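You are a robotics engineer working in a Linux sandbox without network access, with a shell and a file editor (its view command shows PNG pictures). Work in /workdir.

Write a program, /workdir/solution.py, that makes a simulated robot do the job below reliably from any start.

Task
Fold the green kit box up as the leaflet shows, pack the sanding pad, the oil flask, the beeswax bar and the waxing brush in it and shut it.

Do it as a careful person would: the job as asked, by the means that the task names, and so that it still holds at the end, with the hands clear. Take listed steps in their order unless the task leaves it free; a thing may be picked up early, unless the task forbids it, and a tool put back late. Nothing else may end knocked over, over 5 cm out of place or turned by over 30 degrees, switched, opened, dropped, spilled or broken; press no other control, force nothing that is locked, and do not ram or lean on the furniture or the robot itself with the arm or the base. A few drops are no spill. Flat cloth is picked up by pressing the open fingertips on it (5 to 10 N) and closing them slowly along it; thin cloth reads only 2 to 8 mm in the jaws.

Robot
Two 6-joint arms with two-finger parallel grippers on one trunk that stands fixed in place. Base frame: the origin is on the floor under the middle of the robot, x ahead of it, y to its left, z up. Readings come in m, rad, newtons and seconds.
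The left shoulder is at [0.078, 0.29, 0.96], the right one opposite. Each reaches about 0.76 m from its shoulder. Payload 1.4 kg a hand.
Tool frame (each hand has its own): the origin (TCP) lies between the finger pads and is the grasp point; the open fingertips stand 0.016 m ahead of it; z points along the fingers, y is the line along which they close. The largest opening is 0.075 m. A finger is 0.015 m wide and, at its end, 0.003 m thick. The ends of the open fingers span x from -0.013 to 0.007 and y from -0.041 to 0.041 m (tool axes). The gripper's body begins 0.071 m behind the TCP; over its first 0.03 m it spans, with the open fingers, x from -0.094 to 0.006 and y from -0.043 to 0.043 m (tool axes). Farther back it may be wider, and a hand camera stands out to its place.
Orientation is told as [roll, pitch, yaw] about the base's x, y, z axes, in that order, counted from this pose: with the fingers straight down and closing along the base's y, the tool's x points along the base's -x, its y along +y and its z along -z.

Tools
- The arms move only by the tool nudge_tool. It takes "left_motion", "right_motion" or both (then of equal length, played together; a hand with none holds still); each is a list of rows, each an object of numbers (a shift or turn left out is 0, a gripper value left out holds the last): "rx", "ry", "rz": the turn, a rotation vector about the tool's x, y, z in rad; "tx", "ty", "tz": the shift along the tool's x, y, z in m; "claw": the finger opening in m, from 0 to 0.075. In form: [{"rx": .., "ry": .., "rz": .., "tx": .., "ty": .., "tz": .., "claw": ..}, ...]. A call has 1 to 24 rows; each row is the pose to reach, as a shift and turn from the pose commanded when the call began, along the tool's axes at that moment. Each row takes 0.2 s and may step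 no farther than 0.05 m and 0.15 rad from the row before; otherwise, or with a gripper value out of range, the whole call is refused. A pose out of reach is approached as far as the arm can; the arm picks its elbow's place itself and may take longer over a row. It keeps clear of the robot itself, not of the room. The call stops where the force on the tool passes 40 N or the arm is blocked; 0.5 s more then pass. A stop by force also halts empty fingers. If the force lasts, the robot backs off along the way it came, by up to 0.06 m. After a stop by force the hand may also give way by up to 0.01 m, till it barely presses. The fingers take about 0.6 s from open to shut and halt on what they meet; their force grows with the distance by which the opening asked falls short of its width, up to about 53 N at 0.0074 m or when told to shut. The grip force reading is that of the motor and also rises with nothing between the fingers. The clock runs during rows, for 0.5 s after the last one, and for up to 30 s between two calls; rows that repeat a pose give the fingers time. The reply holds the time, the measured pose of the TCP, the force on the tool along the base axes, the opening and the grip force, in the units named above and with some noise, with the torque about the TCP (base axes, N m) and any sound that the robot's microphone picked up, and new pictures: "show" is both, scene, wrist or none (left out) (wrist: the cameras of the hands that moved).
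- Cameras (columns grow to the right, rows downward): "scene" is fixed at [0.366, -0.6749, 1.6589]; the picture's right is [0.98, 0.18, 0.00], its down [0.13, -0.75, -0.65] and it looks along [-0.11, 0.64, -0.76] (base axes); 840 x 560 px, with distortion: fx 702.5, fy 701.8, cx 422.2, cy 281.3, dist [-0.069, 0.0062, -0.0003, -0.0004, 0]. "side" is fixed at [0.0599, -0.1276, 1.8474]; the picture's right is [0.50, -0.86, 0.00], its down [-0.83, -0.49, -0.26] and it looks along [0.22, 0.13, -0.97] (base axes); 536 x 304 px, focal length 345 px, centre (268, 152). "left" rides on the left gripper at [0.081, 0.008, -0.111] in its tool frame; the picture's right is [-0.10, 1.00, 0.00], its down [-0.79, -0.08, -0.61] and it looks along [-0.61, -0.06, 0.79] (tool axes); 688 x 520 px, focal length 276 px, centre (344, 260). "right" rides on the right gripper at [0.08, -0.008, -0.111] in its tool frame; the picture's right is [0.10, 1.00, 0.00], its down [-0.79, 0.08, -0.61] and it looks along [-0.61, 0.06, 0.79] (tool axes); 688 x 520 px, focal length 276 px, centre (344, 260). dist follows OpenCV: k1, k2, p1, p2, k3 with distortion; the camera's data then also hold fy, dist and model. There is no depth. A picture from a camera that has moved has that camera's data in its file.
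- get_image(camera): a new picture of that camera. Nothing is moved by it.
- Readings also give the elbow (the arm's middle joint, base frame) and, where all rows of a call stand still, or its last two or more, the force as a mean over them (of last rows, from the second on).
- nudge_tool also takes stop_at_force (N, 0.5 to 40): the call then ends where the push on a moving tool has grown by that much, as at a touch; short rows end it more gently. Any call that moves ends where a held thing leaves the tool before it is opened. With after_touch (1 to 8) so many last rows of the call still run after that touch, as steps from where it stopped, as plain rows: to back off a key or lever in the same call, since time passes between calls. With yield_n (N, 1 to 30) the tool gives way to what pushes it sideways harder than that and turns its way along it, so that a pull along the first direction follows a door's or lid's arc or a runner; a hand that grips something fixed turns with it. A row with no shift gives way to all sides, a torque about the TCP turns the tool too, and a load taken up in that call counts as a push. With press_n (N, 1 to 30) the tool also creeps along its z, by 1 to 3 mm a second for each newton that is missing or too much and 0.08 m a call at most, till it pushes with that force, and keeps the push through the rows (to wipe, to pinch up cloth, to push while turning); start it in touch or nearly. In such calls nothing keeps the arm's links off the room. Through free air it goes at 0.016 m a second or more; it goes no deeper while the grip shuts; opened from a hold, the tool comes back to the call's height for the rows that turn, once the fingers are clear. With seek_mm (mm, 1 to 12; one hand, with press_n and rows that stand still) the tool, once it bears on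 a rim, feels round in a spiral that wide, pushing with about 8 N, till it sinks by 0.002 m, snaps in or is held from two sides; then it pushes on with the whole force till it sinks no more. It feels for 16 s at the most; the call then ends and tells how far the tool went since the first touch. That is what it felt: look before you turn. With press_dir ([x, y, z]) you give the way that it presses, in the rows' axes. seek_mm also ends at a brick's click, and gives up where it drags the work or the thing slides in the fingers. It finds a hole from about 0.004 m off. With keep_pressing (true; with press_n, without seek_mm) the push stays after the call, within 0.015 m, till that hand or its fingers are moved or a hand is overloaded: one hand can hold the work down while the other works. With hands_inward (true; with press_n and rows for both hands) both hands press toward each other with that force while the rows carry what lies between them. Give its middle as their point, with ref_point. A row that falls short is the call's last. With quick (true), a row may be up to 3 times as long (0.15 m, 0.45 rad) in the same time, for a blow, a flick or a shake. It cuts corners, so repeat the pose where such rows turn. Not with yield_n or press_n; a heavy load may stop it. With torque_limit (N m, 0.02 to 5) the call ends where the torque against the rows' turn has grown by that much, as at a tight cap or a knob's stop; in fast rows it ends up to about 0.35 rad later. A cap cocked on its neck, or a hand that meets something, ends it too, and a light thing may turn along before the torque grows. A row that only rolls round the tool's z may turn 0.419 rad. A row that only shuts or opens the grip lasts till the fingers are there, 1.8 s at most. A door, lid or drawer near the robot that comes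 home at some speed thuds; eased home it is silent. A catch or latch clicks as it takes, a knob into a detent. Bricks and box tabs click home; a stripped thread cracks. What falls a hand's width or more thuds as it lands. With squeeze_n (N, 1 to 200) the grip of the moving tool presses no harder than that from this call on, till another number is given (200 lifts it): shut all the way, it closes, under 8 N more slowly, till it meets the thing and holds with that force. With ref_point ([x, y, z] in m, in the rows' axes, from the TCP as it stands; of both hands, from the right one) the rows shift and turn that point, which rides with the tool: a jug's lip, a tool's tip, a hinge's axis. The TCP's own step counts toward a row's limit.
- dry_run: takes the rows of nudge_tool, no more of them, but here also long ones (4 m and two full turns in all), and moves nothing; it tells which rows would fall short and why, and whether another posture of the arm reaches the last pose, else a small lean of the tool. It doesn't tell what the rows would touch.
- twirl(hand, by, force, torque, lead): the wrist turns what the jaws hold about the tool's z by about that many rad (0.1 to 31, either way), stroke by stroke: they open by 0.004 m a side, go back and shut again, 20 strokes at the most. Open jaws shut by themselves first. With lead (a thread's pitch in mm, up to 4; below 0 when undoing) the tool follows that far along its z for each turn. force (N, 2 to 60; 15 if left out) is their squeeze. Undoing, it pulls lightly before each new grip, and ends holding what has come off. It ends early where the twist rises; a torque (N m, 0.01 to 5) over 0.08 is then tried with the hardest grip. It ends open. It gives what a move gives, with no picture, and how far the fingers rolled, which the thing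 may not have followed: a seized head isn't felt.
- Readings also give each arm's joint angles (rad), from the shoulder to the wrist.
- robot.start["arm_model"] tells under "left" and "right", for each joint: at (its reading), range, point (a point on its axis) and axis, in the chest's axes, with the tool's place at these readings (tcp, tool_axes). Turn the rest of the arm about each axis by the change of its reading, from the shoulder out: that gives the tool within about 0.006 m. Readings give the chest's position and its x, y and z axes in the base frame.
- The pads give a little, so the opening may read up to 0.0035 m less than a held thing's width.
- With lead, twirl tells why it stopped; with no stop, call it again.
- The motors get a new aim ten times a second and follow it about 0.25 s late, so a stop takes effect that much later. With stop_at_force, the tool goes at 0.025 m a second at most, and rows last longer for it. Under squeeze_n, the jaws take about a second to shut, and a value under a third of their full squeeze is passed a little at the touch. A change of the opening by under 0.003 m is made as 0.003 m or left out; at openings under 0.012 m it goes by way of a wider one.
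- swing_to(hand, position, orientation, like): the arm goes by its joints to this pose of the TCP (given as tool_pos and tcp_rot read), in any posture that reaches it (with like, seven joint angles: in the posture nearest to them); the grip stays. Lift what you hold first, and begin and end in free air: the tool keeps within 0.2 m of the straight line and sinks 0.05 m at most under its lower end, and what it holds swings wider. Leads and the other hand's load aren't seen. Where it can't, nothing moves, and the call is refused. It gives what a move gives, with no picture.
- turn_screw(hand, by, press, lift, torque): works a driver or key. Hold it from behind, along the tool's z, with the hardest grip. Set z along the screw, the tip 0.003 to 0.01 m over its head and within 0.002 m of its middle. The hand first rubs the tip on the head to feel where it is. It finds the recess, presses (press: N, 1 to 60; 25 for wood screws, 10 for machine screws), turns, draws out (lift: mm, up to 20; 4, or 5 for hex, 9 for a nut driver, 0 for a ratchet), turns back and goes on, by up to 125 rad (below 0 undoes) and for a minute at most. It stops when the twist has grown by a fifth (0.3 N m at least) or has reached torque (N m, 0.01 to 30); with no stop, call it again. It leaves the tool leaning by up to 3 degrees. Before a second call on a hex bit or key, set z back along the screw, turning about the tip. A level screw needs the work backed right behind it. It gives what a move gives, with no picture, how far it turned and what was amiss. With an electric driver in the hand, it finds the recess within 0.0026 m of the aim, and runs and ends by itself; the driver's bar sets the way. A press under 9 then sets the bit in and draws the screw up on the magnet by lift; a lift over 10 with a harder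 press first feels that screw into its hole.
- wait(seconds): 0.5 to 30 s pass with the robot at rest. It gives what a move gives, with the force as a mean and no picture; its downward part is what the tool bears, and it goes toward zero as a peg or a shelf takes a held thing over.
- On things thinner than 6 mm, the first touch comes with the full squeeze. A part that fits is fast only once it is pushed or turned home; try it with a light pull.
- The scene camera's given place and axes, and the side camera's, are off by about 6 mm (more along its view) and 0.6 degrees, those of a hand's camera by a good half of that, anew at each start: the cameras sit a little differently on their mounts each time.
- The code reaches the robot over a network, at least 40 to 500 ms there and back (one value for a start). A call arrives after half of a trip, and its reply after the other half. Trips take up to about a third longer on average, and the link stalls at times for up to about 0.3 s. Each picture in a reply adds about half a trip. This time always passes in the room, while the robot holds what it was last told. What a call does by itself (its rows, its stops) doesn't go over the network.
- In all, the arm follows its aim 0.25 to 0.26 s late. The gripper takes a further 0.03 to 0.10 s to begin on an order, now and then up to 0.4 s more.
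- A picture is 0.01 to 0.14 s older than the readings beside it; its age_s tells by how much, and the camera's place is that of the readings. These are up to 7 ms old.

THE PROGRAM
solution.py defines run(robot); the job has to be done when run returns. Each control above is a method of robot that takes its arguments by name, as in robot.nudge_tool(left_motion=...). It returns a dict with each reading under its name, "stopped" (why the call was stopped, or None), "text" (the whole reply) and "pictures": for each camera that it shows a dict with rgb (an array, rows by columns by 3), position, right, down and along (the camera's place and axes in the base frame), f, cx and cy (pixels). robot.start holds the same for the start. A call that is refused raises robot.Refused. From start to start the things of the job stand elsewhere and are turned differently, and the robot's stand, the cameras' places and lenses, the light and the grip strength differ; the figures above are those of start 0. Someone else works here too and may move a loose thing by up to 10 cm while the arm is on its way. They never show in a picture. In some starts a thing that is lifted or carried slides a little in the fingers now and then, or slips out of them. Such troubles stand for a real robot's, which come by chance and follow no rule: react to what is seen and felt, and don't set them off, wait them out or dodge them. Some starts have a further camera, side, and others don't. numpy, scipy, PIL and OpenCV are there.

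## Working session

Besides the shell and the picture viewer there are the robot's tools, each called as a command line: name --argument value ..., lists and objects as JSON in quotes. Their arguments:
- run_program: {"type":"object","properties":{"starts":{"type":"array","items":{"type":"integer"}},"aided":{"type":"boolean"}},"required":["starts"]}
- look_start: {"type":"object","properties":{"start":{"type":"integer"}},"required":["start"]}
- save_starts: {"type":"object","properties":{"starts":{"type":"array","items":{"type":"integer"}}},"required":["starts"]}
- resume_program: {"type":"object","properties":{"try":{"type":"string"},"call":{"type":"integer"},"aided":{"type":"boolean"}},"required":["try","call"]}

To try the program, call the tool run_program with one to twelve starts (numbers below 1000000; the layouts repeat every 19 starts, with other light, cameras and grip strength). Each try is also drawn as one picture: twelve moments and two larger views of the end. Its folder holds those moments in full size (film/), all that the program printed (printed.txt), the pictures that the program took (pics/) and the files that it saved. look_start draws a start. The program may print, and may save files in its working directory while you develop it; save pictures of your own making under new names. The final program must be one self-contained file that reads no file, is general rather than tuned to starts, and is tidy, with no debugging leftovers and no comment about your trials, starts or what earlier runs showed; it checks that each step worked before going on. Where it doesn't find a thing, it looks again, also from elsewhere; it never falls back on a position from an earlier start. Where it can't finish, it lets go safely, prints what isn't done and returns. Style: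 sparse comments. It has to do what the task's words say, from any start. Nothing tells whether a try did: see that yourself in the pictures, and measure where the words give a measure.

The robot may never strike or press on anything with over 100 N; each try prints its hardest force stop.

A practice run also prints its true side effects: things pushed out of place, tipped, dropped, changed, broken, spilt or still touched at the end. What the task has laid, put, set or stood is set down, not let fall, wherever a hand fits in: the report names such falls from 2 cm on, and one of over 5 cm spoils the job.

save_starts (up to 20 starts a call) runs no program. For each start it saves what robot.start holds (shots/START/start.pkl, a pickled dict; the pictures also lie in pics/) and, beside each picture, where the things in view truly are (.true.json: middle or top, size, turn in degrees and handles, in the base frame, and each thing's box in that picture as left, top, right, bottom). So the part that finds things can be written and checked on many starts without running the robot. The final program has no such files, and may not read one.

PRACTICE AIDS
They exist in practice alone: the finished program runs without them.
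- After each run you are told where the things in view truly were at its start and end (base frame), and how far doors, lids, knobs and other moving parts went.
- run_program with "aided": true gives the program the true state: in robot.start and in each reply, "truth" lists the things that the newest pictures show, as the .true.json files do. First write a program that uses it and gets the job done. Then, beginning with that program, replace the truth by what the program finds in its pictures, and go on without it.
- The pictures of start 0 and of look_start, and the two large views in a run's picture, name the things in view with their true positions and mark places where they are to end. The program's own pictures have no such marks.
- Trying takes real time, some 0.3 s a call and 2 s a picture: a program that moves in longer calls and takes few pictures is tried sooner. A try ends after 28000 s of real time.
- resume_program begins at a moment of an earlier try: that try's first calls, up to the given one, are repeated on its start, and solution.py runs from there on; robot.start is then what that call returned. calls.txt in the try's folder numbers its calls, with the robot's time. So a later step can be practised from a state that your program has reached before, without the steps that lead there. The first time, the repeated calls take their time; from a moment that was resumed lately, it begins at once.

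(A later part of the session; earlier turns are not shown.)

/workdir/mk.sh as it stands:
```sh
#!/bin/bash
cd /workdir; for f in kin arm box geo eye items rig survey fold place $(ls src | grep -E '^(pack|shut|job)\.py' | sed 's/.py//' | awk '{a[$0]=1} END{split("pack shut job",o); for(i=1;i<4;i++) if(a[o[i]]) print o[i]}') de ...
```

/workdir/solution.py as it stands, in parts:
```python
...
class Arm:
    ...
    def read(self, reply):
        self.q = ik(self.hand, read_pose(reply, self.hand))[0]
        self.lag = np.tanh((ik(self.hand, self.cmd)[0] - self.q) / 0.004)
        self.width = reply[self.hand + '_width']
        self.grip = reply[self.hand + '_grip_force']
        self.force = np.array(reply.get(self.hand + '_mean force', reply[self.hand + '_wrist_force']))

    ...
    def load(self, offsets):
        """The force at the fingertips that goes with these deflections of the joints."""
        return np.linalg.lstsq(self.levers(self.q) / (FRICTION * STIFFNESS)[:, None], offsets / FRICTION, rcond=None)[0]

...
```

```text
truly, parts that move: green kit box back wall turns from 90 (shut) to 0 (open) degrees: -0 at the start, -0 to -0 on the way, -0 at the end; green kit box right side turns from 90 (shut) to 0 (open) degrees: -0 at the start, -0 to -0 on the way, -0 at the end; green kit box front wall turns from 90 (shut) to 0 (open) degrees: -0 at the start, -0 to -0 on the way, -0 at the end; green kit box wall top turns from 90 (shut) to 0 (open) degrees: -0 at the start, -0 to -0 on the way, -0 at the end; green kit box left side turns from 90 (shut) to 0 (open) degrees: -0 at the start, -0 to -0 on the way, -0 at the end; green kit box right back ear turns from 90 (shut) to 0 (open) degrees: 0 at the start, 0 to 0 on the way, 0 at the end; green kit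 box right front ear turns from 90 (shut) to 0 (open) degrees: -0 at the start, -0 to -0 on the way, -0 at the end; green kit box inner wall turns from 90 (shut) to 0 (open) degrees: -0 at the start, -0 to -0 on the way, -0 at the end

start 134: the program ran to its end; ended at 0 s after 0 calls; force stops 0; side effects: none; picture: runs/056_start134/film.png
truly, at the start (base frame, m): green kit box middle [0.389, 0.067, 0.741], turned -161.0 degrees; sanding pad middle [0.278, -0.318, 0.749], turned -23.0 degrees; green kit box inside top [0.389, 0.065, 0.743], turned -161.0 degrees; oil flask middle [0.539, -0.292, 0.749], turned -16.0 degrees; beeswax bar middle [0.702, -0.311, 0.749], turned 175.0 degrees; waxing brush middle [0.277, -0.243, 0.749], turned -13.0 degrees; green kit box right side middle [0.277, 0.029, 0.741], turned to -0.0 degrees (shut 90.0, open 0.0); green kit box right front ear middle [0.245, 0.124, 0.741], turned to -0.0 degrees (shut 90.0, open 0.0); green kit box right back ear middle [0.309, -0.066, 0.741], turned to 0.0 degrees (shut 90.0, open 0.0); green kit box front wall middle [0.356, 0.162, 0.741], turned to -0.0 degrees (shut 90.0, open 0.0); green kit box back wall middle [0.421, -0.029, 0.741], turned to -0.0 degrees (shut 90.0, open 0.0); green kit box right lid wing middle [0.351, -0.156, 0.741], turned to 0.0 degrees (shut 90.0, open 0.0); green kit box wall top middle [0.347, 0.191, 0.741], turned to -0.0 degrees (shut 90.0, open 0.0); green kit box inner wall middle [0.337, 0.219, 0.741], turned to -0.0 degrees (shut 90.0, open 0.0); green kit box lid flap middle [0.48, -0.205, 0.741], turned to 0.0 degrees (shut 90.0, open 0.0); green kit box lid middle [0.451, -0.119, 0.741], turned to 0.0 degrees (shut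 90.0, open 0.0)
truly, at the end (base frame, m): green kit box middle [0.389, 0.067, 0.741], turned -161.0 degrees; sanding pad middle [0.278, -0.318, 0.749], turned -23.0 degrees; green kit box inside top [0.389, 0.065, 0.743], turned -161.0 degrees; oil flask middle [0.539, -0.292, 0.749], turned -16.0 degrees; beeswax bar middle [0.702, -0.311, 0.749], turned 175.0 degrees; waxing brush middle [0.277, -0.243, 0.749], turned -13.0 degrees; green kit box right side middle [0.277, 0.029, 0.741], turned to -0.0 degrees (shut 90.0, open 0.0); green kit box right front ear middle [0.245, 0.124, 0.741], turned to -0.0 degrees (shut 90.0, open 0.0); green kit box right back ear middle [0.309, -0.066, 0.741], turned to 0.0 degrees (shut 90.0, open 0.0); green kit box front wall middle [0.356, 0.162, 0.741], turned to -0.0 degrees (shut 90.0, open 0.0); green kit box back wall middle [0.421, -0.029, 0.741], turned to -0.0 degrees (shut 90.0, open 0.0); green kit box right lid wing middle [0.351, -0.156, 0.741], turned to 0.0 degrees (shut 90.0, open 0.0); green kit box wall top middle [0.347, 0.191, 0.741], turned to -0.0 degrees (shut 90.0, open 0.0); green kit box inner wall middle [0.337, 0.219, 0.741], turned to -0.0 degrees (shut 90.0, open 0.0); green kit box lid flap middle [0.48, -0.205, 0.741], turned to 0.0 degrees (shut 90.0, open 0.0); green kit box lid middle [0.451, -0.119, 0.741], turned to 0.0 degrees (shut 90.0, open 0.0)
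truly, parts that move: green kit box right side turns from 90 (shut) to 0 (open) degrees: -0 at the start, -0 to -0 on the way, -0 at the end; green kit box right front ear turns from 90 (shut) to 0 (open) degrees: -0 at the start, -0 to -0 on the way, -0 at the end; green kit box right back ear turns from 90 (shut) to 0 (open) degrees: 0 at the start, 0 to 0 on the way, 0 at the end; green kit box front wall turns from 90 (shut) to 0 (open) degrees: -0 at the start, -0 to -0 on the way, -0 at the end; green kit box back wall turns from 90 (shut) to 0 (open) degrees: -0 at the start, -0 to -0 on the way, -0 at the end; green kit box right lid wing turns from 90 (shut) to 0 (open) degrees: 0 at the start, 0 to 0 on the way, 0 at the end; green kit box wall top turns from 90 (shut) to 0 (open) degrees: -0 at the start, -0 to -0 on the way, -0 at the end; green kit box inner wall turns from 90 (shut) to 0 (open) degrees: -0 at the start, -0 to -0 on the way, -0 at the end

start 135: the program ran to its end; ended at 0 s after 0 calls; force stops 0; side effects: none; picture: runs/056_start135/film.png
truly, at the start (base frame, m): green kit box middle [0.373, 0.142, 0.741], turned 163.0 degrees; sanding pad middle [0.223, -0.193, 0.749], turned -21.0 degrees; green kit box inside top [0.372, 0.141, 0.743], turned 163.0 degrees; oil flask middle [0.319, -0.263, 0.749], turned -15.0 degrees; beeswax bar middle [0.652, -0.262, 0.749], turned -147.0 degrees; waxing brush middle [0.446, -0.191, 0.749], turned -17.0 degrees; green kit box right back ear middle [0.231, 0.081, 0.741], turned to 0.0 degrees (shut 90.0, open 0.0); green kit box back wall middle [0.343, 0.046, 0.741], turned to -0.0 degrees (shut 90.0, open 0.0); green kit box right lid wing middle [0.212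, -0.017, 0.741], turned to 0.0 degrees (shut 90.0, open 0.0); green kit box lid middle [0.315, -0.045, 0.741], turned to 0.0 degrees (shut 90.0, open 0.0); green kit box lid flap middle [0.288, -0.132, 0.741], turned to 0.0 degrees (shut 90.0, open 0.0); green kit box right side middle [0.26, 0.177, 0.741], turned to -0.0 degrees (shut 90.0, open 0.0); green kit box left lid wing middle [0.417, -0.08, 0.741], turned to 0.0 degrees (shut 90.0, open 0.0); green kit box left back ear middle [0.456, 0.012, 0.741], turned to 0.0 degrees (shut 90.0, open 0.0); green kit box left side middle [0.486, 0.108, 0.741], turned to -0.0 degrees (shut 90.0, open 0.0); green kit box right front ear middle [0.289, 0.272, 0.741], turned to -0.0 degrees (shut 90.0, open 0.0)
truly, at the end (base frame, m): green kit box middle [0.373, 0.142, 0.741], turned 163.0 degrees; sanding pad middle [0.223, -0.193, 0.749], turned -21.0 degrees; green kit box inside top [0.372, 0.141, 0.743], turned 163.0 degrees; oil flask middle [0.319, -0.263, 0.749], turned -15.0 degrees; beeswax bar middle [0.652, -0.262, 0.749], turned -147.0 degrees; waxing brush middle [0.446, -0.191, 0.749], turned -17.0 degrees; green kit box right back ear middle [0.231, 0.081, 0.741], turned to 0.0 degrees (shut 90.0, open 0.0); green kit box back wall middle [0.343, 0.046, 0.741], turned to -0.0 degrees (shut 90.0, open 0.0); green kit box right lid wing middle [0.212, -0.017, 0.741], turned to 0.0 degrees (shut 90.0, open 0.0); green kit box lid middle [0.315, -0.045, 0.741], turned to 0.0 degrees (shut 90.0, open 0.0); green kit box lid flap middle [0.288, -0.132, 0.741], turned to 0.0 degrees (shut 90.0, open 0.0); green kit box right side middle [0.26, 0.177, 0.741], turned to -0.0 degrees (shut 90.0, open 0.0); green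 kit box left lid wing middle [0.417, -0.08, 0.741], turned to 0.0 degrees (shut 90.0, open 0.0); green kit box left back ear middle [0.456, 0.012, 0.741], turned to 0.0 degrees (shut 90.0, open 0.0); green kit box left side middle [0.486, 0.108, 0.741], turned to -0.0 degrees (shut 90.0, open 0.0); green kit box right front ear middle [0.289, 0.272, 0.741], turned to -0.0 degrees (shut 90.0, open 0.0)
truly, parts that move: green kit box right back ear turns from 90 (shut) to 0 (open) degrees: 0 at the start, 0 to 0 on the way, 0 at the end; green kit box back wall turns from 90 (shut) to 0 (open) degrees: -0 at the start, -0 to -0 on the way, -0 at the end; green kit box right lid wing turns from 90 (shut) to 0 (open) degrees: 0 at the start, 0 to 0 on the way, 0 at the end; green kit box lid turns from 90 (shut) to 0 (open) degrees: 0 at the start, 0 to 0 on the way, 0 at the end; green kit box lid flap turns from 90 (shut) to 0 (open) degrees: 0 at the start, 0 to 0 on the way, 0 at the end; green kit box right side turns from 90 (shut) to 0 (open) degrees: -0 at the start, -0 to -0 on the way, -0 at the end; green kit box left lid wing turns from 90 (shut) to 0 (open) degrees: 0 at the start, 0 to 0 on the way, 0 at the end; green kit box left back ear turns from 90 (shut) to 0 (open) degrees: 0 at the start, 0 to 0 on the way, 0 at the end

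start 136: the program ran to its end; ended at 0 s after 0 calls; force stops 0; side effects: none; picture: runs/056_start136/film.png
truly, at the start (base frame, m): green kit box middle [0.442, 0.1, 0.741], turned 171.0 degrees; sanding pad middle [0.408, -0.318, 0.749], turned -165.0 degrees; green kit box inside top [0.442, 0.098, 0.743], turned 171.0 degrees; oil flask middle [0.565, -0.262, 0.749], turned -95.0 degrees; beeswax bar middle [0.713, -0.293, 0.749], turned -4.0 degrees; waxing brush middle [0.376, -0.245, 0.749], turned -156.0 degrees; green kit box right side middle [0.325, 0.119, 0.741], turned to -0.0 degrees (shut 90.0, open 0.0); green kit box right back ear middle [0.309, 0.021, 0.741], turned to 0.0 degrees (shut 90.0, open 0.0); green kit box lid flap middle [0.395, -0.183, 0.741], turned to 0.0 degrees (shut 90.0, open 0.0); green kit box back wall middle [0.426, 0.001, 0.741], turned to -0.0 degrees (shut 90.0, open 0.0); green kit box right front ear middle [0.342, 0.218, 0.741], turned to -0.0 degrees (shut 90.0, open 0.0); green kit box right lid wing middle [0.304, -0.079, 0.741], turned to 0.0 degrees (shut 90.0, open 0.0); green kit box front wall middle [0.459, 0.199, 0.741], turned to -0.0 degrees (shut 90.0, open 0.0); green kit box lid middle [0.41, -0.094, 0.741], turned to 0.0 degrees (shut 90.0, open 0.0); green kit box wall top middle [0.463, 0.229, 0.741], turned to -0.0 degrees (shut 90.0, open 0.0); green kit box left lid wing middle [0.515, -0.114, 0.741], turned to 0.0 degrees (shut 90.0, open 0.0)
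truly, at the end (base frame, m): green kit box middle [0.442, 0.1, 0.741], turned 171.0 degrees; sanding pad middle [0.408, -0.318, 0.749], turned -165.0 degrees; green kit box inside top [0.442, 0.098, 0.743], turned 171.0 degrees; oil flask middle [0.565, -0.262, 0.749], turned -95.0 degrees; beeswax bar middle [0.713, -0.293, 0.749], turned -4.0 degrees; waxing brush middle [0.376, -0.245, 0.749], turned -156.0 degrees; green kit box right side middle [0.325, 0.119, 0.741], turned to -0.0 degrees (shut 90.0, open 0.0); green kit box right back ear middle [0.309, 0.021, 0.741], turned to 0.0 degrees (shut 90.0, open 0.0); green kit box lid flap middle [0.395, -0.183, 0.741], turned to 0.0 degrees (shut 90.0, open 0.0); green kit box back wall middle [0.426, 0.001, 0.741], turned to -0.0 degrees (shut 90.0, open 0.0); green kit box right front ear middle [0.342, 0.218, 0.741], turned to -0.0 degrees (shut 90.0, open 0.0); green kit box right lid wing middle [0.304, -0.079, 0.741], turned to 0.0 degrees (shut 90.0, open 0.0); green kit box front wall middle [0.459, 0.199, 0.741], turned to -0.0 degrees (shut 90.0, open 0.0); green kit box lid middle [0.41, -0.094, 0.741], turned to 0.0 degrees (shut 90.0, open 0.0); green kit box wall top middle [0.463, 0.229, 0.741], turned to -0.0 degrees (shut 90.0, open 0.0); green kit box left lid wing middle [0.515, -0.114, 0.741], turned to 0.0 degrees (shut 90.0, open 0.0)
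truly, parts that move: green kit box right side turns from 90 (shut) to 0 (open) degrees: -0 at the start, -0 to -0 on the way, -0 at the end; green kit box right back ear turns from 90 (shut) to 0 (open) degrees: 0 at the start, 0 to 0 on the way, 0 at the end; green kit box lid flap turns from 90 (shut) to 0 (open) degrees: 0 at the start, 0 to 0 on the way, 0 at the end; green kit box back wall turns from 90 (shut) to 0 (open) degrees: -0 at the start, -0 to -0 on the way, -0 at the end; green kit box right front ear turns from 90 (shut) to 0 (open) degrees: -0 at the start, -0 to -0 on the way, -0 at the end; green kit box right lid wing turns from 90 (shut) to 0 (open) degrees: 0 at the start, 0 to 0 on the way, 0 at the end; green kit box front wall turns from 90 (shut) to 0 (open) degrees: -0 at the start, -0 to -0 on the way, -0 at the end; green kit box lid turns from 90 (shut) to 0 (open) degrees: 0 at the start, 0 to 0 on the way, 0 at the end

start 137: the program ran to its end; ended at 0 s after 0 calls; force stops 0; side effects: none; picture: runs/056_start137/film.png
truly, at the start (base frame, m): green kit box middle [0.442, 0.198, 0.741], turned -167.0 degrees; sanding pad middle [0.433, -0.169, 0.749], turned -91.0 degrees; green kit box inside top [0.442, 0.196, 0.743], turned -167.0 degrees; oil flask middle [0.363, -0.162, 0.749], turned 93.0 degrees; beeswax bar middle [0.303, -0.041, 0.749], turned 80.0 degrees; waxing brush middle [0.542, -0.179, 0.749], turned -126.0 degrees; green kit box right side middle [0.327, 0.171, 0.741], turned to -0.0 degrees (shut 90.0, open 0.0); green kit box right back ear middle [0.35, 0.074, 0.741], turned to 0.0 degrees (shut 90.0, open 0.0); green kit box right front ear middle [0.304, 0.269, 0.741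], turned to -0.0 degrees (shut 90.0, open 0.0); green kit box back wall middle [0.465, 0.1, 0.741], turned to -0.0 degrees (shut 90.0, open 0.0); green kit box right lid wing middle [0.383, -0.021, 0.741], turned to 0.0 degrees (shut 90.0, open 0.0); green kit box lid flap middle [0.507, -0.082, 0.741], turned to 0.0 degrees (shut 90.0, open 0.0); green kit box front wall middle [0.419, 0.296, 0.741], turned to -0.0 degrees (shut 90.0, open 0.0); green kit box lid middle [0.487, 0.007, 0.741], turned to 0.0 degrees (shut 90.0, open 0.0); green kit box wall top middle [0.412, 0.325, 0.741], turned to -0.0 degrees (shut 90.0, open 0.0); green kit box inner wall middle [0.406, 0.354, 0.741], turned to -0.0 degrees (shut 90.0, open 0.0)
truly, at the end (base frame, m): green kit box middle [0.442, 0.198, 0.741], turned -167.0 degrees; sanding pad middle [0.433, -0.169, 0.749], turned -91.0 degrees; green kit box inside top [0.442, 0.196, 0.743], turned -167.0 degrees; oil flask middle [0.363, -0.162, 0.749], turned 93.0 degrees; beeswax bar middle [0.303, -0.041, 0.749], turned 80.0 degrees; waxing brush middle [0.542, -0.179, 0.749], turned -126.0 degrees; green kit box right side middle [0.327, 0.171, 0.741], turned to -0.0 degrees (shut 90.0, open 0.0); green kit box right back ear middle [0.35, 0.074, 0.741], turned to 0.0 degrees (shut 90.0, open 0.0); green kit box right front ear middle [0.304, 0.269, 0.741], turned to -0.0 degrees (shut 90.0, open 0.0); green kit box back wall middle [0.465, 0.1, 0.741], turned to -0.0 degrees (shut 90.0, open 0.0); green kit box right lid wing middle [0.383, -0.021, 0.741], turned to 0.0 degrees (shut 90.0, open 0.0); green kit box lid flap middle [0.507, -0.082, 0.741], turned to 0.0 degrees (shut 90.0, open 0.0); green kit box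 front wall middle [0.419, 0.296, 0.741], turned to -0.0 degrees (shut 90.0, open 0.0); green kit box lid middle [0.487, 0.007, 0.741], turned to 0.0 degrees (shut 90.0, open 0.0); green kit box wall top middle [0.412, 0.325, 0.741], turned to -0.0 degrees (shut 90.0, open 0.0); green kit box inner wall middle [0.406, 0.354, 0.741], turned to -0.0 degrees (shut 90.0, open 0.0)
truly, parts that move: green kit box right side turns from 90 (shut) to 0 (open) degrees: -0 at the start, -0 to -0 on the way, -0 at the end; green kit box right back ear turns from 90 (shut) to 0 (open) degrees: 0 at the start, 0 to 0 on the way, 0 at the end; green kit box right front ear turns from 90 (shut) to 0 (open) degrees: -0 at the start, -0 to -0 on the way, -0 at the end; green kit box back wall turns from 90 (shut) to 0 (open) degrees: -0 at the start, -0 to -0 on the way, -0 at the end; green kit box right lid wing turns from 90 (shut) to 0 (open) degrees: 0 at the start, 0 to 0 on the way, 0 at the end; green kit box lid flap turns from 90 (shut) to 0 (open) degrees: 0 at the start, 0 to 0 on the way, 0 at the end; green kit box front wall turns from 90 (shut) to 0 (open) degrees: -0 at the start, -0 to -0 on the way, -0 at the end; green kit box lid turns from 90 (shut) to 0 (open) degrees: 0 at the start, 0 to 0 on the way, 0 at the end

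start 138: the program ran to its end; ended at 0 s after 0 calls; force stops 0; side effects: none; picture: runs/056_start138/film.png
truly, at the start (base frame, m): green kit box middle [0.353, 0.142, 0.741], turned -154.0 degrees; sanding pad middle [0.322, -0.219, 0.749], turned -75.0 degrees; green kit box inside top [0.353, 0.14, 0.743], turned -154.0 degrees; oil flask middle [0.504, -0.224, 0.749], turned 3.0 degrees; beeswax bar middle [0.629, -0.2, 0.749], turned 66.0 degrees; waxing brush middle [0.276, -0.141, 0.749], turned -10.0 degrees; green kit box right side middle [0.247, 0.09, 0.741], turned to -0.0 degrees (shut 90.0, open 0.0); green kit box right lid wing middle [0.345, -0.084, 0.741], turned to 0.0 degrees (shut 90.0, open 0.0); green kit box lid flap middle [0.479, -0.116, 0.741], turned to 0.0 degrees (shut 90.0, open 0.0); green kit box right front ear middle [0.203, 0.18, 0.741], turned to -0.0 degrees (shut 90.0, open 0.0); green kit box right back ear middle [0.291, 0.0, 0.741], turned to 0.0 degrees (shut 90.0, open 0.0); green kit box front wall middle [0.308, 0.232, 0.741], turned to -0.0 degrees (shut 90.0, open 0.0); green kit box back wall middle [0.397, 0.052, 0.741], turned to -0.0 degrees (shut 90.0, open 0.0); green kit box wall top middle [0.295, 0.259, 0.741], turned to -0.0 degrees (shut 90.0, open 0.0); green kit box lid middle [0.439, -0.034, 0.741], turned to -0.0 degrees (shut 90.0, open 0.0); green kit box inner wall middle [0.282, 0.286, 0.741], turned to -0.0 degrees (shut 90.0, open 0.0)
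truly, at the end (base frame, m): green kit box middle [0.353, 0.142, 0.741], turned -154.0 degrees; sanding pad middle [0.322, -0.219, 0.749], turned -75.0 degrees; green kit box inside top [0.353, 0.14, 0.743], turned -154.0 degrees; oil flask middle [0.504, -0.224, 0.749], turned 3.0 degrees; beeswax bar middle [0.629, -0.2, 0.749], turned 66.0 degrees; waxing brush middle [0.276, -0.141, 0.749], turned -10.0 degrees; green kit box right side middle [0.247, 0.09, 0.741], turned to -0.0 degrees (shut 90.0, open 0.0); green kit box right lid wing middle [0.345, -0.084, 0.741], turned to 0.0 degrees (shut 90.0, open 0.0); green kit box lid flap middle [0.479, -0.116, 0.741], turned to 0.0 degrees (shut 90.0, open 0.0); green kit box right front ear middle [0.203, 0.18, 0.741], turned to -0.0 degrees (shut 90.0, open 0.0); green kit box right back ear middle [0.291, 0.0, 0.741], turned to 0.0 degrees (shut 90.0, open 0.0); green kit box front wall middle [0.308, 0.232, 0.741], turned to -0.0 degrees (shut 90.0, open 0.0); green kit box back wall middle [0.397, 0.052, 0.741], turned to -0.0 degrees (shut 90.0, open 0.0); green kit box wall top middle [0.295, 0.259, 0.741], turned to -0.0 degrees (shut 90.0, open 0.0); green kit box lid middle [0.439, -0.034, 0.741], turned to -0.0 degrees (shut 90.0, open 0.0); green kit box inner wall middle [0.282, 0.286, 0.741], turned to -0.0 degrees (shut 90.0, open 0.0)
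truly, parts that move: green kit box right side turns from 90 (shut) to 0 (open) degrees: -0 at the start, -0 to -0 on the way, -0 at the end; green kit box right lid wing turns from 90 (shut) to 0 (open) degrees: 0 at the start, 0 to 0 on the way, 0 at the end; green kit box lid flap turns from 90 (shut) to 0 (open) degrees: 0 at the start, 0 to 0 on the way, 0 at the end; green kit box right front ear turns from 90 (shut) to 0 (open) degrees: -0 at the start, -0 to -0 on the way, -0 at the end; green kit box right back ear turns from 90 (shut) to 0 (open) degrees: 0 at the start, 0 to 0 on the way, 0 at the end; green kit box front wall turns from 90 (shut) to 0 (open) degrees: -0 at the start, -0 to -0 on the way, -0 at the end; green kit box back wall turns from 90 (shut) to 0 (open) degrees: -0 at the start, -0 to -0 on the way, -0 at the end; green kit box wall top turns from 90 (shut) to 0 (open) degrees: -0 at the start, -0 to -0 on the way, -0 at the end

start 139: the program ran to its end; ended at 0 s after 0 calls; force stops 0; side effects: none; picture: runs/056_start139/film.png
truly, at the start (base frame, m): green kit box middle [0.44, 0.203, 0.741], turned 144.0 degrees; sanding pad middle [0.43, -0.247, 0.749], turned 2.0 degrees; green kit box inside top [0.439, 0.201, 0.743], turned 144.0 degrees; oil flask middle [0.571, -0.108, 0.749], turned -18.0 degrees; beeswax bar middle [0.403, -0.154, 0.749], turned -118.0 degrees; waxing brush middle [0.322, -0.165, 0.749], turned -4.0 degrees; green kit box right back ear middle [0.286, 0.19, 0.741], turned to 0.0 degrees (shut 90.0, open 0.0); green kit box back wall middle [0.382, 0.121, 0.741], turned to -0.0 degrees (shut 90.0, open 0.0); green kit box right side middle [0.344, 0.272, 0.741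], turned to 0.0 degrees (shut 90.0, open 0.0); green kit box right lid wing middle [0.237, 0.103, 0.741], turned to 0.0 degrees (shut 90.0, open 0.0); green kit box lid middle [0.326, 0.043, 0.741], turned to -0.0 degrees (shut 90.0, open 0.0); green kit box right front ear middle [0.403, 0.353, 0.741], turned to -0.0 degrees (shut 90.0, open 0.0); green kit box front wall middle [0.499, 0.285, 0.741], turned to -0.0 degrees (shut 90.0, open 0.0); green kit box left back ear middle [0.478, 0.053, 0.741], turned to 0.0 degrees (shut 90.0, open 0.0); green kit box left side middle [0.536, 0.134, 0.741], turned to -0.0 degrees (shut 90.0, open 0.0); green kit box wall top middle [0.516, 0.309, 0.741], turned to -0.0 degrees (shut 90.0, open 0.0)
truly, at the end (base frame, m): green kit box middle [0.44, 0.203, 0.741], turned 144.0 degrees; sanding pad middle [0.43, -0.247, 0.749], turned 2.0 degrees; green kit box inside top [0.439, 0.201, 0.743], turned 144.0 degrees; oil flask middle [0.571, -0.108, 0.749], turned -18.0 degrees; beeswax bar middle [0.403, -0.154, 0.749], turned -118.0 degrees; waxing brush middle [0.322, -0.165, 0.749], turned -4.0 degrees; green kit box right back ear middle [0.286, 0.19, 0.741], turned to 0.0 degrees (shut 90.0, open 0.0); green kit box back wall middle [0.382, 0.121, 0.741], turned to -0.0 degrees (shut 90.0, open 0.0); green kit box right side middle [0.344, 0.272, 0.741], turned to 0.0 degrees (shut 90.0, open 0.0); green kit box right lid wing middle [0.237, 0.103, 0.741], turned to 0.0 degrees (shut 90.0, open 0.0); green kit box lid middle [0.326, 0.043, 0.741], turned to -0.0 degrees (shut 90.0, open 0.0); green kit box right front ear middle [0.403, 0.353, 0.741], turned to -0.0 degrees (shut 90.0, open 0.0); green kit box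 front wall middle [0.499, 0.285, 0.741], turned to -0.0 degrees (shut 90.0, open 0.0); green kit box left back ear middle [0.478, 0.053, 0.741], turned to 0.0 degrees (shut 90.0, open 0.0); green kit box left side middle [0.536, 0.134, 0.741], turned to -0.0 degrees (shut 90.0, open 0.0); green kit box wall top middle [0.516, 0.309, 0.741], turned to -0.0 degrees (shut 90.0, open 0.0)
truly, parts that move: green kit box right back ear turns from 90 (shut) to 0 (open) degrees: 0 at the start, 0 to 0 on the way, 0 at the end; green kit box back wall turns from 90 (shut) to 0 (open) degrees: -0 at the start, -0 to -0 on the way, -0 at the end; green kit box right side turns from 90 (shut) to 0 (open) degrees: 0 at the start, 0 to 0 on the way, 0 at the end; green kit box right lid wing turns from 90 (shut) to 0 (open) degrees: 0 at the start, 0 to 0 on the way, 0 at the end; green kit box lid turns from 90 (shut) to 0 (open) degrees: -0 at the start, -0 to -0 on the way, -0 at the end; green kit box right front ear turns from 90 (shut) to 0 (open) degrees: -0 at the start, -0 to -0 on the way, -0 at the end; green kit box front wall turns from 90 (shut) to 0 (open) degrees: -0 at the start, -0 to -0 on the way, -0 at the end; green kit box left back ear turns from 90 (shut) to 0 (open) degrees: 0 at the start, 0 to 0 on the way, 0 at the end

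start 140: the program ran to its end; ended at 0 s after 0 calls; force stops 0; side effects: none; picture: runs/056_start140/film.png
truly, at the start (base frame, m): green kit box middle [0.386, 0.179, 0.741], turned 151.0 degrees; sanding pad middle [0.377, -0.147, 0.749], turned 83.0 degrees; green kit box inside top [0.385, 0.178, 0.743], turned 151.0 degrees; oil flask middle [0.529, -0.164, 0.749], turned -71.0 degrees; beeswax bar middle [0.598, -0.224, 0.749], turned 81.0 degrees; waxing brush middle [0.298, -0.181, 0.749], turned 121.0 degrees; green kit box right back ear middle [0.235, 0.149, 0.741], turned to 0.0 degrees (shut 90.0, open 0.0); green kit box right lid wing middle [0.196, 0.056, 0.741], turned to 0.0 degrees (shut 90.0, open 0.0); green kit box back wall middle [0.338, 0.091, 0.741], turned to -0.0 degrees (shut 90.0, open 0.0); green kit box lid middle [0.291, 0.007, 0.741], turned to -0.0 degrees (shut 90.0, open 0.0); green kit box right side middle [0.283, 0.236, 0.741], turned to 0.0 degrees (shut 90.0, open 0.0); green kit box lid flap middle [0.247, -0.072, 0.741], turned to 0.0 degrees (shut 90.0, open 0.0); green kit box left back ear middle [0.441, 0.035, 0.741], turned to 0.0 degrees (shut 90.0, open 0.0); green kit box left lid wing middle [0.384, -0.047, 0.741], turned to 0.0 degrees (shut 90.0, open 0.0); green kit box right front ear middle [0.331, 0.324, 0.741], turned to -0.0 degrees (shut 90.0, open 0.0); green kit box front wall middle [0.435, 0.267, 0.741], turned to -0.0 degrees (shut 90.0, open 0.0)
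truly, at the end (base frame, m): green kit box middle [0.386, 0.179, 0.741], turned 151.0 degrees; sanding pad middle [0.377, -0.147, 0.749], turned 83.0 degrees; green kit box inside top [0.385, 0.178, 0.743], turned 151.0 degrees; oil flask middle [0.529, -0.164, 0.749], turned -71.0 degrees; beeswax bar middle [0.598, -0.224, 0.749], turned 81.0 degrees; waxing brush middle [0.298, -0.181, 0.749], turned 121.0 degrees; green kit box right back ear middle [0.235, 0.149, 0.741], turned to 0.0 degrees (shut 90.0, open 0.0); green kit box right lid wing middle [0.196, 0.056, 0.741], turned to 0.0 degrees (shut 90.0, open 0.0); green kit box back wall middle [0.338, 0.091, 0.741], turned to -0.0 degrees (shut 90.0, open 0.0); green kit box lid middle [0.291, 0.007, 0.741], turned to -0.0 degrees (shut 90.0, open 0.0); green kit box right side middle [0.283, 0.236, 0.741], turned to 0.0 degrees (shut 90.0, open 0.0); green kit box lid flap middle [0.247, -0.072, 0.741], turned to 0.0 degrees (shut 90.0, open 0.0); green kit box left back ear middle [0.441, 0.035, 0.741], turned to 0.0 degrees (shut 90.0, open 0.0); green kit box left lid wing middle [0.384, -0.047, 0.741], turned to 0.0 degrees (shut 90.0, open 0.0); green kit box right front ear middle [0.331, 0.324, 0.741], turned to -0.0 degrees (shut 90.0, open 0.0); green kit box front wall middle [0.435, 0.267, 0.741], turned to -0.0 degrees (shut 90.0, open 0.0)
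truly, parts that move: green kit box right back ear turns from 90 (shut) to 0 (open) degrees: 0 at the start, 0 to 0 on the way, 0 at the end; green kit box right lid wing turns from 90 (shut) to 0 (open) degrees: 0 at the start, 0 to 0 on the way, 0 at the end; green kit box back wall turns from 90 (shut) to 0 (open) degrees: -0 at the start, -0 to -0 on the way, -0 at the end; green kit box lid turns from 90 (shut) to 0 (open) degrees: -0 at the start, -0 to -0 on the way, -0 at the end; green kit box right side turns from 90 (shut) to 0 (open) degrees: 0 at the start, 0 to 0 on the way, 0 at the end; green kit box lid flap turns from 90 (shut) to 0 (open) degrees: 0 at the start, 0 to 0 on the way, 0 at the end; green kit box left back ear turns from 90 (shut) to 0 (open) degrees: 0 at the start, 0 to 0 on the way, 0 at the end; green kit box left lid wing turns from 90 (shut) to 0 (open) degrees: 0 at the start, 0 to 0 on the way, 0 at the end

start 141: the program ran to its end; ended at 0 s after 0 calls; force stops 0; side effects: none; picture: runs/056_start141/film.png
truly, at the start (base frame, m): green kit box middle [0.351, 0.25, 0.741], turned 162.0 degrees; sanding pad middle [0.255, -0.12, 0.749], turned -44.0 degrees; green kit box inside top [0.35, 0.248, 0.743], turned 162.0 degrees; oil flask middle [0.434, -0.17, 0.749], turned -100.0 degrees; beeswax bar middle [0.344, -0.137, 0.749], turned 62.0 degrees; waxing brush middle [0.531, -0.189, 0.749], turned -47.0 degrees; green kit box lid middle [0.29, 0.063, 0.741], turned to 0.0 degrees (shut 90.0, open 0.0); green kit box lid flap middle [0.262, -0.024, 0.741], turned to 0.0 degrees (shut 90.0, open 0.0); green kit box right lid wing middle [0.187, 0.093, 0.741], turned to 0.0 degrees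 (shut 90.0, open 0.0); green kit box back wall middle [0.319, 0.154, 0.741], turned to -0.0 degrees (shut 90.0, open 0.0); green kit box right back ear middle [0.207, 0.191, 0.741], turned to 0.0 degrees (shut 90.0, open 0.0); green kit box left lid wing middle [0.391, 0.027, 0.741], turned to 0.0 degrees (shut 90.0, open 0.0); green kit box left back ear middle [0.432, 0.118, 0.741], turned to 0.0 degrees (shut 90.0, open 0.0); green kit box right side middle [0.238, 0.286, 0.741], turned to -0.0 degrees (shut 90.0, open 0.0); green kit box left side middle [0.463, 0.213, 0.741], turned to -0.0 degrees (shut 90.0, open 0.0); green kit box front wall middle [0.382, 0.345, 0.741], turned to -0.0 degrees (shut 90.0, open 0.0)
truly, at the end (base frame, m): green kit box middle [0.351, 0.25, 0.741], turned 162.0 degrees; sanding pad middle [0.255, -0.12, 0.749], turned -44.0 degrees; green kit box inside top [0.35, 0.248, 0.743], turned 162.0 degrees; oil flask middle [0.434, -0.17, 0.749], turned -100.0 degrees; beeswax bar middle [0.344, -0.137, 0.749], turned 62.0 degrees; waxing brush middle [0.531, -0.189, 0.749], turned -47.0 degrees; green kit box lid middle [0.29, 0.063, 0.741], turned to 0.0 degrees (shut 90.0, open 0.0); green kit box lid flap middle [0.262, -0.024, 0.741], turned to 0.0 degrees (shut 90.0, open 0.0); green kit box right lid wing middle [0.187, 0.093, 0.741], turned to 0.0 degrees (shut 90.0, open 0.0); green kit box back wall middle [0.319, 0.154, 0.741], turned to -0.0 degrees (shut 90.0, open 0.0); green kit box right back ear middle [0.207, 0.191, 0.741], turned to 0.0 degrees (shut 90.0, open 0.0); green kit box left lid wing middle [0.391, 0.027, 0.741], turned to 0.0 degrees (shut 90.0, open 0.0); green kit box left back ear middle [0.432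, 0.118, 0.741], turned to 0.0 degrees (shut 90.0, open 0.0); green kit box right side middle [0.238, 0.286, 0.741], turned to -0.0 degrees (shut 90.0, open 0.0); green kit box left side middle [0.463, 0.213, 0.741], turned to -0.0 degrees (shut 90.0, open 0.0); green kit box front wall middle [0.382, 0.345, 0.741], turned to -0.0 degrees (shut 90.0, open 0.0)
truly, parts that move: green kit box lid turns from 90 (shut) to 0 (open) degrees: 0 at the start, 0 to 0 on the way, 0 at the end; green kit box lid flap turns from 90 (shut) to 0 (open) degrees: 0 at the start, 0 to 0 on the way, 0 at the end; green kit box right lid wing turns from 90 (shut) to 0 (open) degrees: 0 at the start, 0 to 0 on the way, 0 at the end; green kit box back wall turns from 90 (shut) to 0 (open) degrees: -0 at the start, -0 to -0 on the way, -0 at the end; green kit box right back ear turns from 90 (shut) to 0 (open) degrees: 0 at the start, 0 to 0 on the way, 0 at the end; green kit box left lid wing turns from 90 (shut) to 0 (open) degrees: 0 at the start, 0 to 0 on the way, 0 at the end; green kit box left back ear turns from 90 (shut) to 0 (open) degrees: 0 at the start, 0 to 0 on the way, 0 at the end; green kit box right side turns from 90 (shut) to 0 (open) degrees: -0 at the start, -0 to -0 on the way, -0 at the end

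start 142: the program ran to its end; ended at 0 s after 0 calls; force stops 0; side effects: none; picture: runs/056_start142/film.png
truly, at the start (base frame, m): green kit box middle [0.392, 0.052, 0.741], turned -176.0 degrees; sanding pad middle [0.306, -0.353, 0.749], turned 162.0 degrees; green kit box inside top [0.392, 0.051, 0.743], turned -176.0 degrees; oil flask middle [0.409, -0.303, 0.749], turned 18.0 degrees; beeswax bar middle [0.517, -0.34, 0.749], turned 102.0 degrees; waxing brush middle [0.247, -0.269, 0.749], turned -41.0 degrees; green kit box right side middle [0.274, 0.043, 0.741], turned to -0.0 degrees (shut 90.0, open 0.0); green kit box right back ear middle [0.282, -0.057, 0.741], turned to 0.0 degrees (shut 90.0, open 0.0); green kit box back wall middle [0.4, -0.048, 0.741], turned to -0.0 degrees (shut 90.0, open 0.0); green kit box right front ear middle [0.267, 0.143, 0.741], turned to -0.0 degrees (shut 90.0, open 0.0); green kit box right lid wing middle [0.301, -0.155, 0.741], turned to 0.0 degrees (shut 90.0, open 0.0); green kit box lid flap middle [0.414, -0.234, 0.741], turned to 0.0 degrees (shut 90.0, open 0.0); green kit box front wall middle [0.384, 0.153, 0.741], turned to -0.0 degrees (shut 90.0, open 0.0); green kit box lid middle [0.407, -0.143, 0.741], turned to 0.0 degrees (shut 90.0, open 0.0); green kit box wall top middle [0.382, 0.183, 0.741], turned to -0.0 degrees (shut 90.0, open 0.0); green kit box inner wall middle [0.38, 0.212, 0.741], turned to -0.0 degrees (shut 90.0, open 0.0)
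truly, at the end (base frame, m): green kit box middle [0.392, 0.052, 0.741], turned -176.0 degrees; sanding pad middle [0.306, -0.353, 0.749], turned 162.0 degrees; green kit box inside top [0.392, 0.051, 0.743], turned -176.0 degrees; oil flask middle [0.409, -0.303, 0.749], turned 18.0 degrees; beeswax bar middle [0.517, -0.34, 0.749], turned 102.0 degrees; waxing brush middle [0.247, -0.269, 0.749], turned -41.0 degrees; green kit box right side middle [0.274, 0.043, 0.741], turned to -0.0 degrees (shut 90.0, open 0.0); green kit box right back ear middle [0.282, -0.057, 0.741], turned to 0.0 degrees (shut 90.0, open 0.0); green kit box back wall middle [0.4, -0.048, 0.741], turned to -0.0 degrees (shut 90.0, open 0.0); green kit box right front ear middle [0.267, 0.143, 0.741], turned to -0.0 degrees (shut 90.0, open 0.0); green kit box right lid wing middle [0.301, -0.155, 0.741], turned to 0.0 degrees (shut 90.0, open 0.0); green kit box lid flap middle [0.414, -0.234, 0.741], turned to 0.0 degrees (shut 90.0, open 0.0); green kit box front wall middle [0.384, 0.153, 0.741], turned to -0.0 degrees (shut 90.0, open 0.0); green kit box lid middle [0.407, -0.143, 0.741], turned to 0.0 degrees (shut 90.0, open 0.0); green kit box wall top middle [0.382, 0.183, 0.741], turned to -0.0 degrees (shut 90.0, open 0.0); green kit box inner wall middle [0.38, 0.212, 0.741], turned to -0.0 degrees (shut 90.0, open 0.0)
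truly, parts that move: green kit box right side turns from 90 (shut) to 0 (open) degrees: -0 at the start, -0 to -0 on the way, -0 at the end; green kit box right back ear turns from 90 (shut) to 0 (open) degrees: 0 at the start, 0 to 0 on the way, 0 at the end; green kit box back wall turns from 90 (shut) to 0 (open) degrees: -0 at the start, -0 to -0 on the way, -0 at the end; green kit box right front ear turns from 90 (shut) to 0 (open) degrees: -0 at the start, -0 to -0 on the way, -0 at the end; green kit box right lid wing turns from 90 (shut) to 0 (open) degrees: 0 at the start, 0 to 0 on the way, 0 at the end; green kit box lid flap turns from 90 (shut) to 0 (open) degrees: 0 at the start, 0 to 0 on the way, 0 at the end; green kit box front wall turns from 90 (shut) to 0 (open) degrees: -0 at the start, -0 to -0 on the way, -0 at the end; green kit box lid turns from 90 (shut) to 0 (open) degrees: 0 at the start, 0 to 0 on the way, 0 at the end
```

```bash
cd /workdir; tail -12 runs/056_start133/log.txt | cut -c1-200; tail -5 runs/056_start133/printed.txt | cut -c1-200; sed -n '/^def run/,$p' src/dev.py | cut -c1-200; cat src/p1.py
```

```text
CRASH Traceback (most recent call last):
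  File "solution.py", line 2768, in run
    try: play(g)
         ~~~~^^^
  File "solution.py", line 2784, in play
    stages(g,'cal','frontears')
    ^^^^^^
NameError: name 'stages' is not defined

END 0 0.0  | 0.372 0.185 178
def run(robot):
    global LOG
    LOG = open('log.txt', 'w')
    g = DevRig(robot, STATE)
    try: play(g)
    except Trouble as e: say('TROUBLE', e); print('TROUBLE', e)
    except Exception:
        import traceback; say('CRASH', traceback.format_exc())
    finally:
        say('END', g.calls, g.time, g.status())
        pickle.dump(g.log, open('log.pkl', 'wb')); pickle.dump((g.record, {h: a.__dict__ for h, a in g.arms.items()}), open('record.pkl', 'wb'))
STATE = None


STAGES=list(zip('cal peeled sides frontears tray square2 backears back folded packed shut'.split(),[lambda g: g.blind or get_ready(g)]+[f for _,f in JOB[1:]]))
def stages(g,first,last):
    names=[n for n,_ in STAGES]
    for n,f in STAGES[names.index(first):names.index(last)+1]:
        attempt(g,f); g.mark(n)
def play(g): stages(g,'cal','shut')
```

```bash
cd /workdir && export OMP_NUM_THREADS=1 OPENBLAS_NUM_THREADS=1; ./mk.sh p1 p4 && mkdir -p tmp/sm && cd tmp/sm && cat > s.py <<'E'
import pickle,glob
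src=open('/workdir/solution.py').read(); G={}; exec(compile(src,'s','exec'),G)
class R:
    class Refused(Exception): pass
    start=pickle.load(open(sorted(glob.glob('/workdir/shots/*/start.pkl'))[0],'rb'))
    def nudge_tool(self,**k): print('first move ok'); raise SystemExit
try: G['run'](R())
except SystemExit: pass
G['LOG'].close(); print(open('log.txt').read()[-300:])
E
python3 s.py; tail -14 /workdir/solution.py
```

```text
first move ok
END 0 0.0 

        attempt(g,f); g.mark(n)
def play(g): stages(g,'cal','shut')
PROP_PARITY = 1
_trace = DevRig.trace
def trace2(self, h, s):
    _trace(self, h, s)
    if self.abort and s.box and s.box.angles['left back ear'] < 30 and self.abort < sum(s.box.angles[k] for k in FRONT) < 269:
        self.abort = 0; raise Setback('SABOTAGE')
DevRig.trace = trace2; DevRig.abort = 0
def play(g):
    stages(g,'cal','frontears')
    g.abort = {1: 200, 3: 245}.get(int(abs(g.robot.start['left_tool_pos'][0]) * 1e4 + 0.5) % 5, 0)
    say('ABORT AT', g.abort)
    stages(g,'tray','shut')
```

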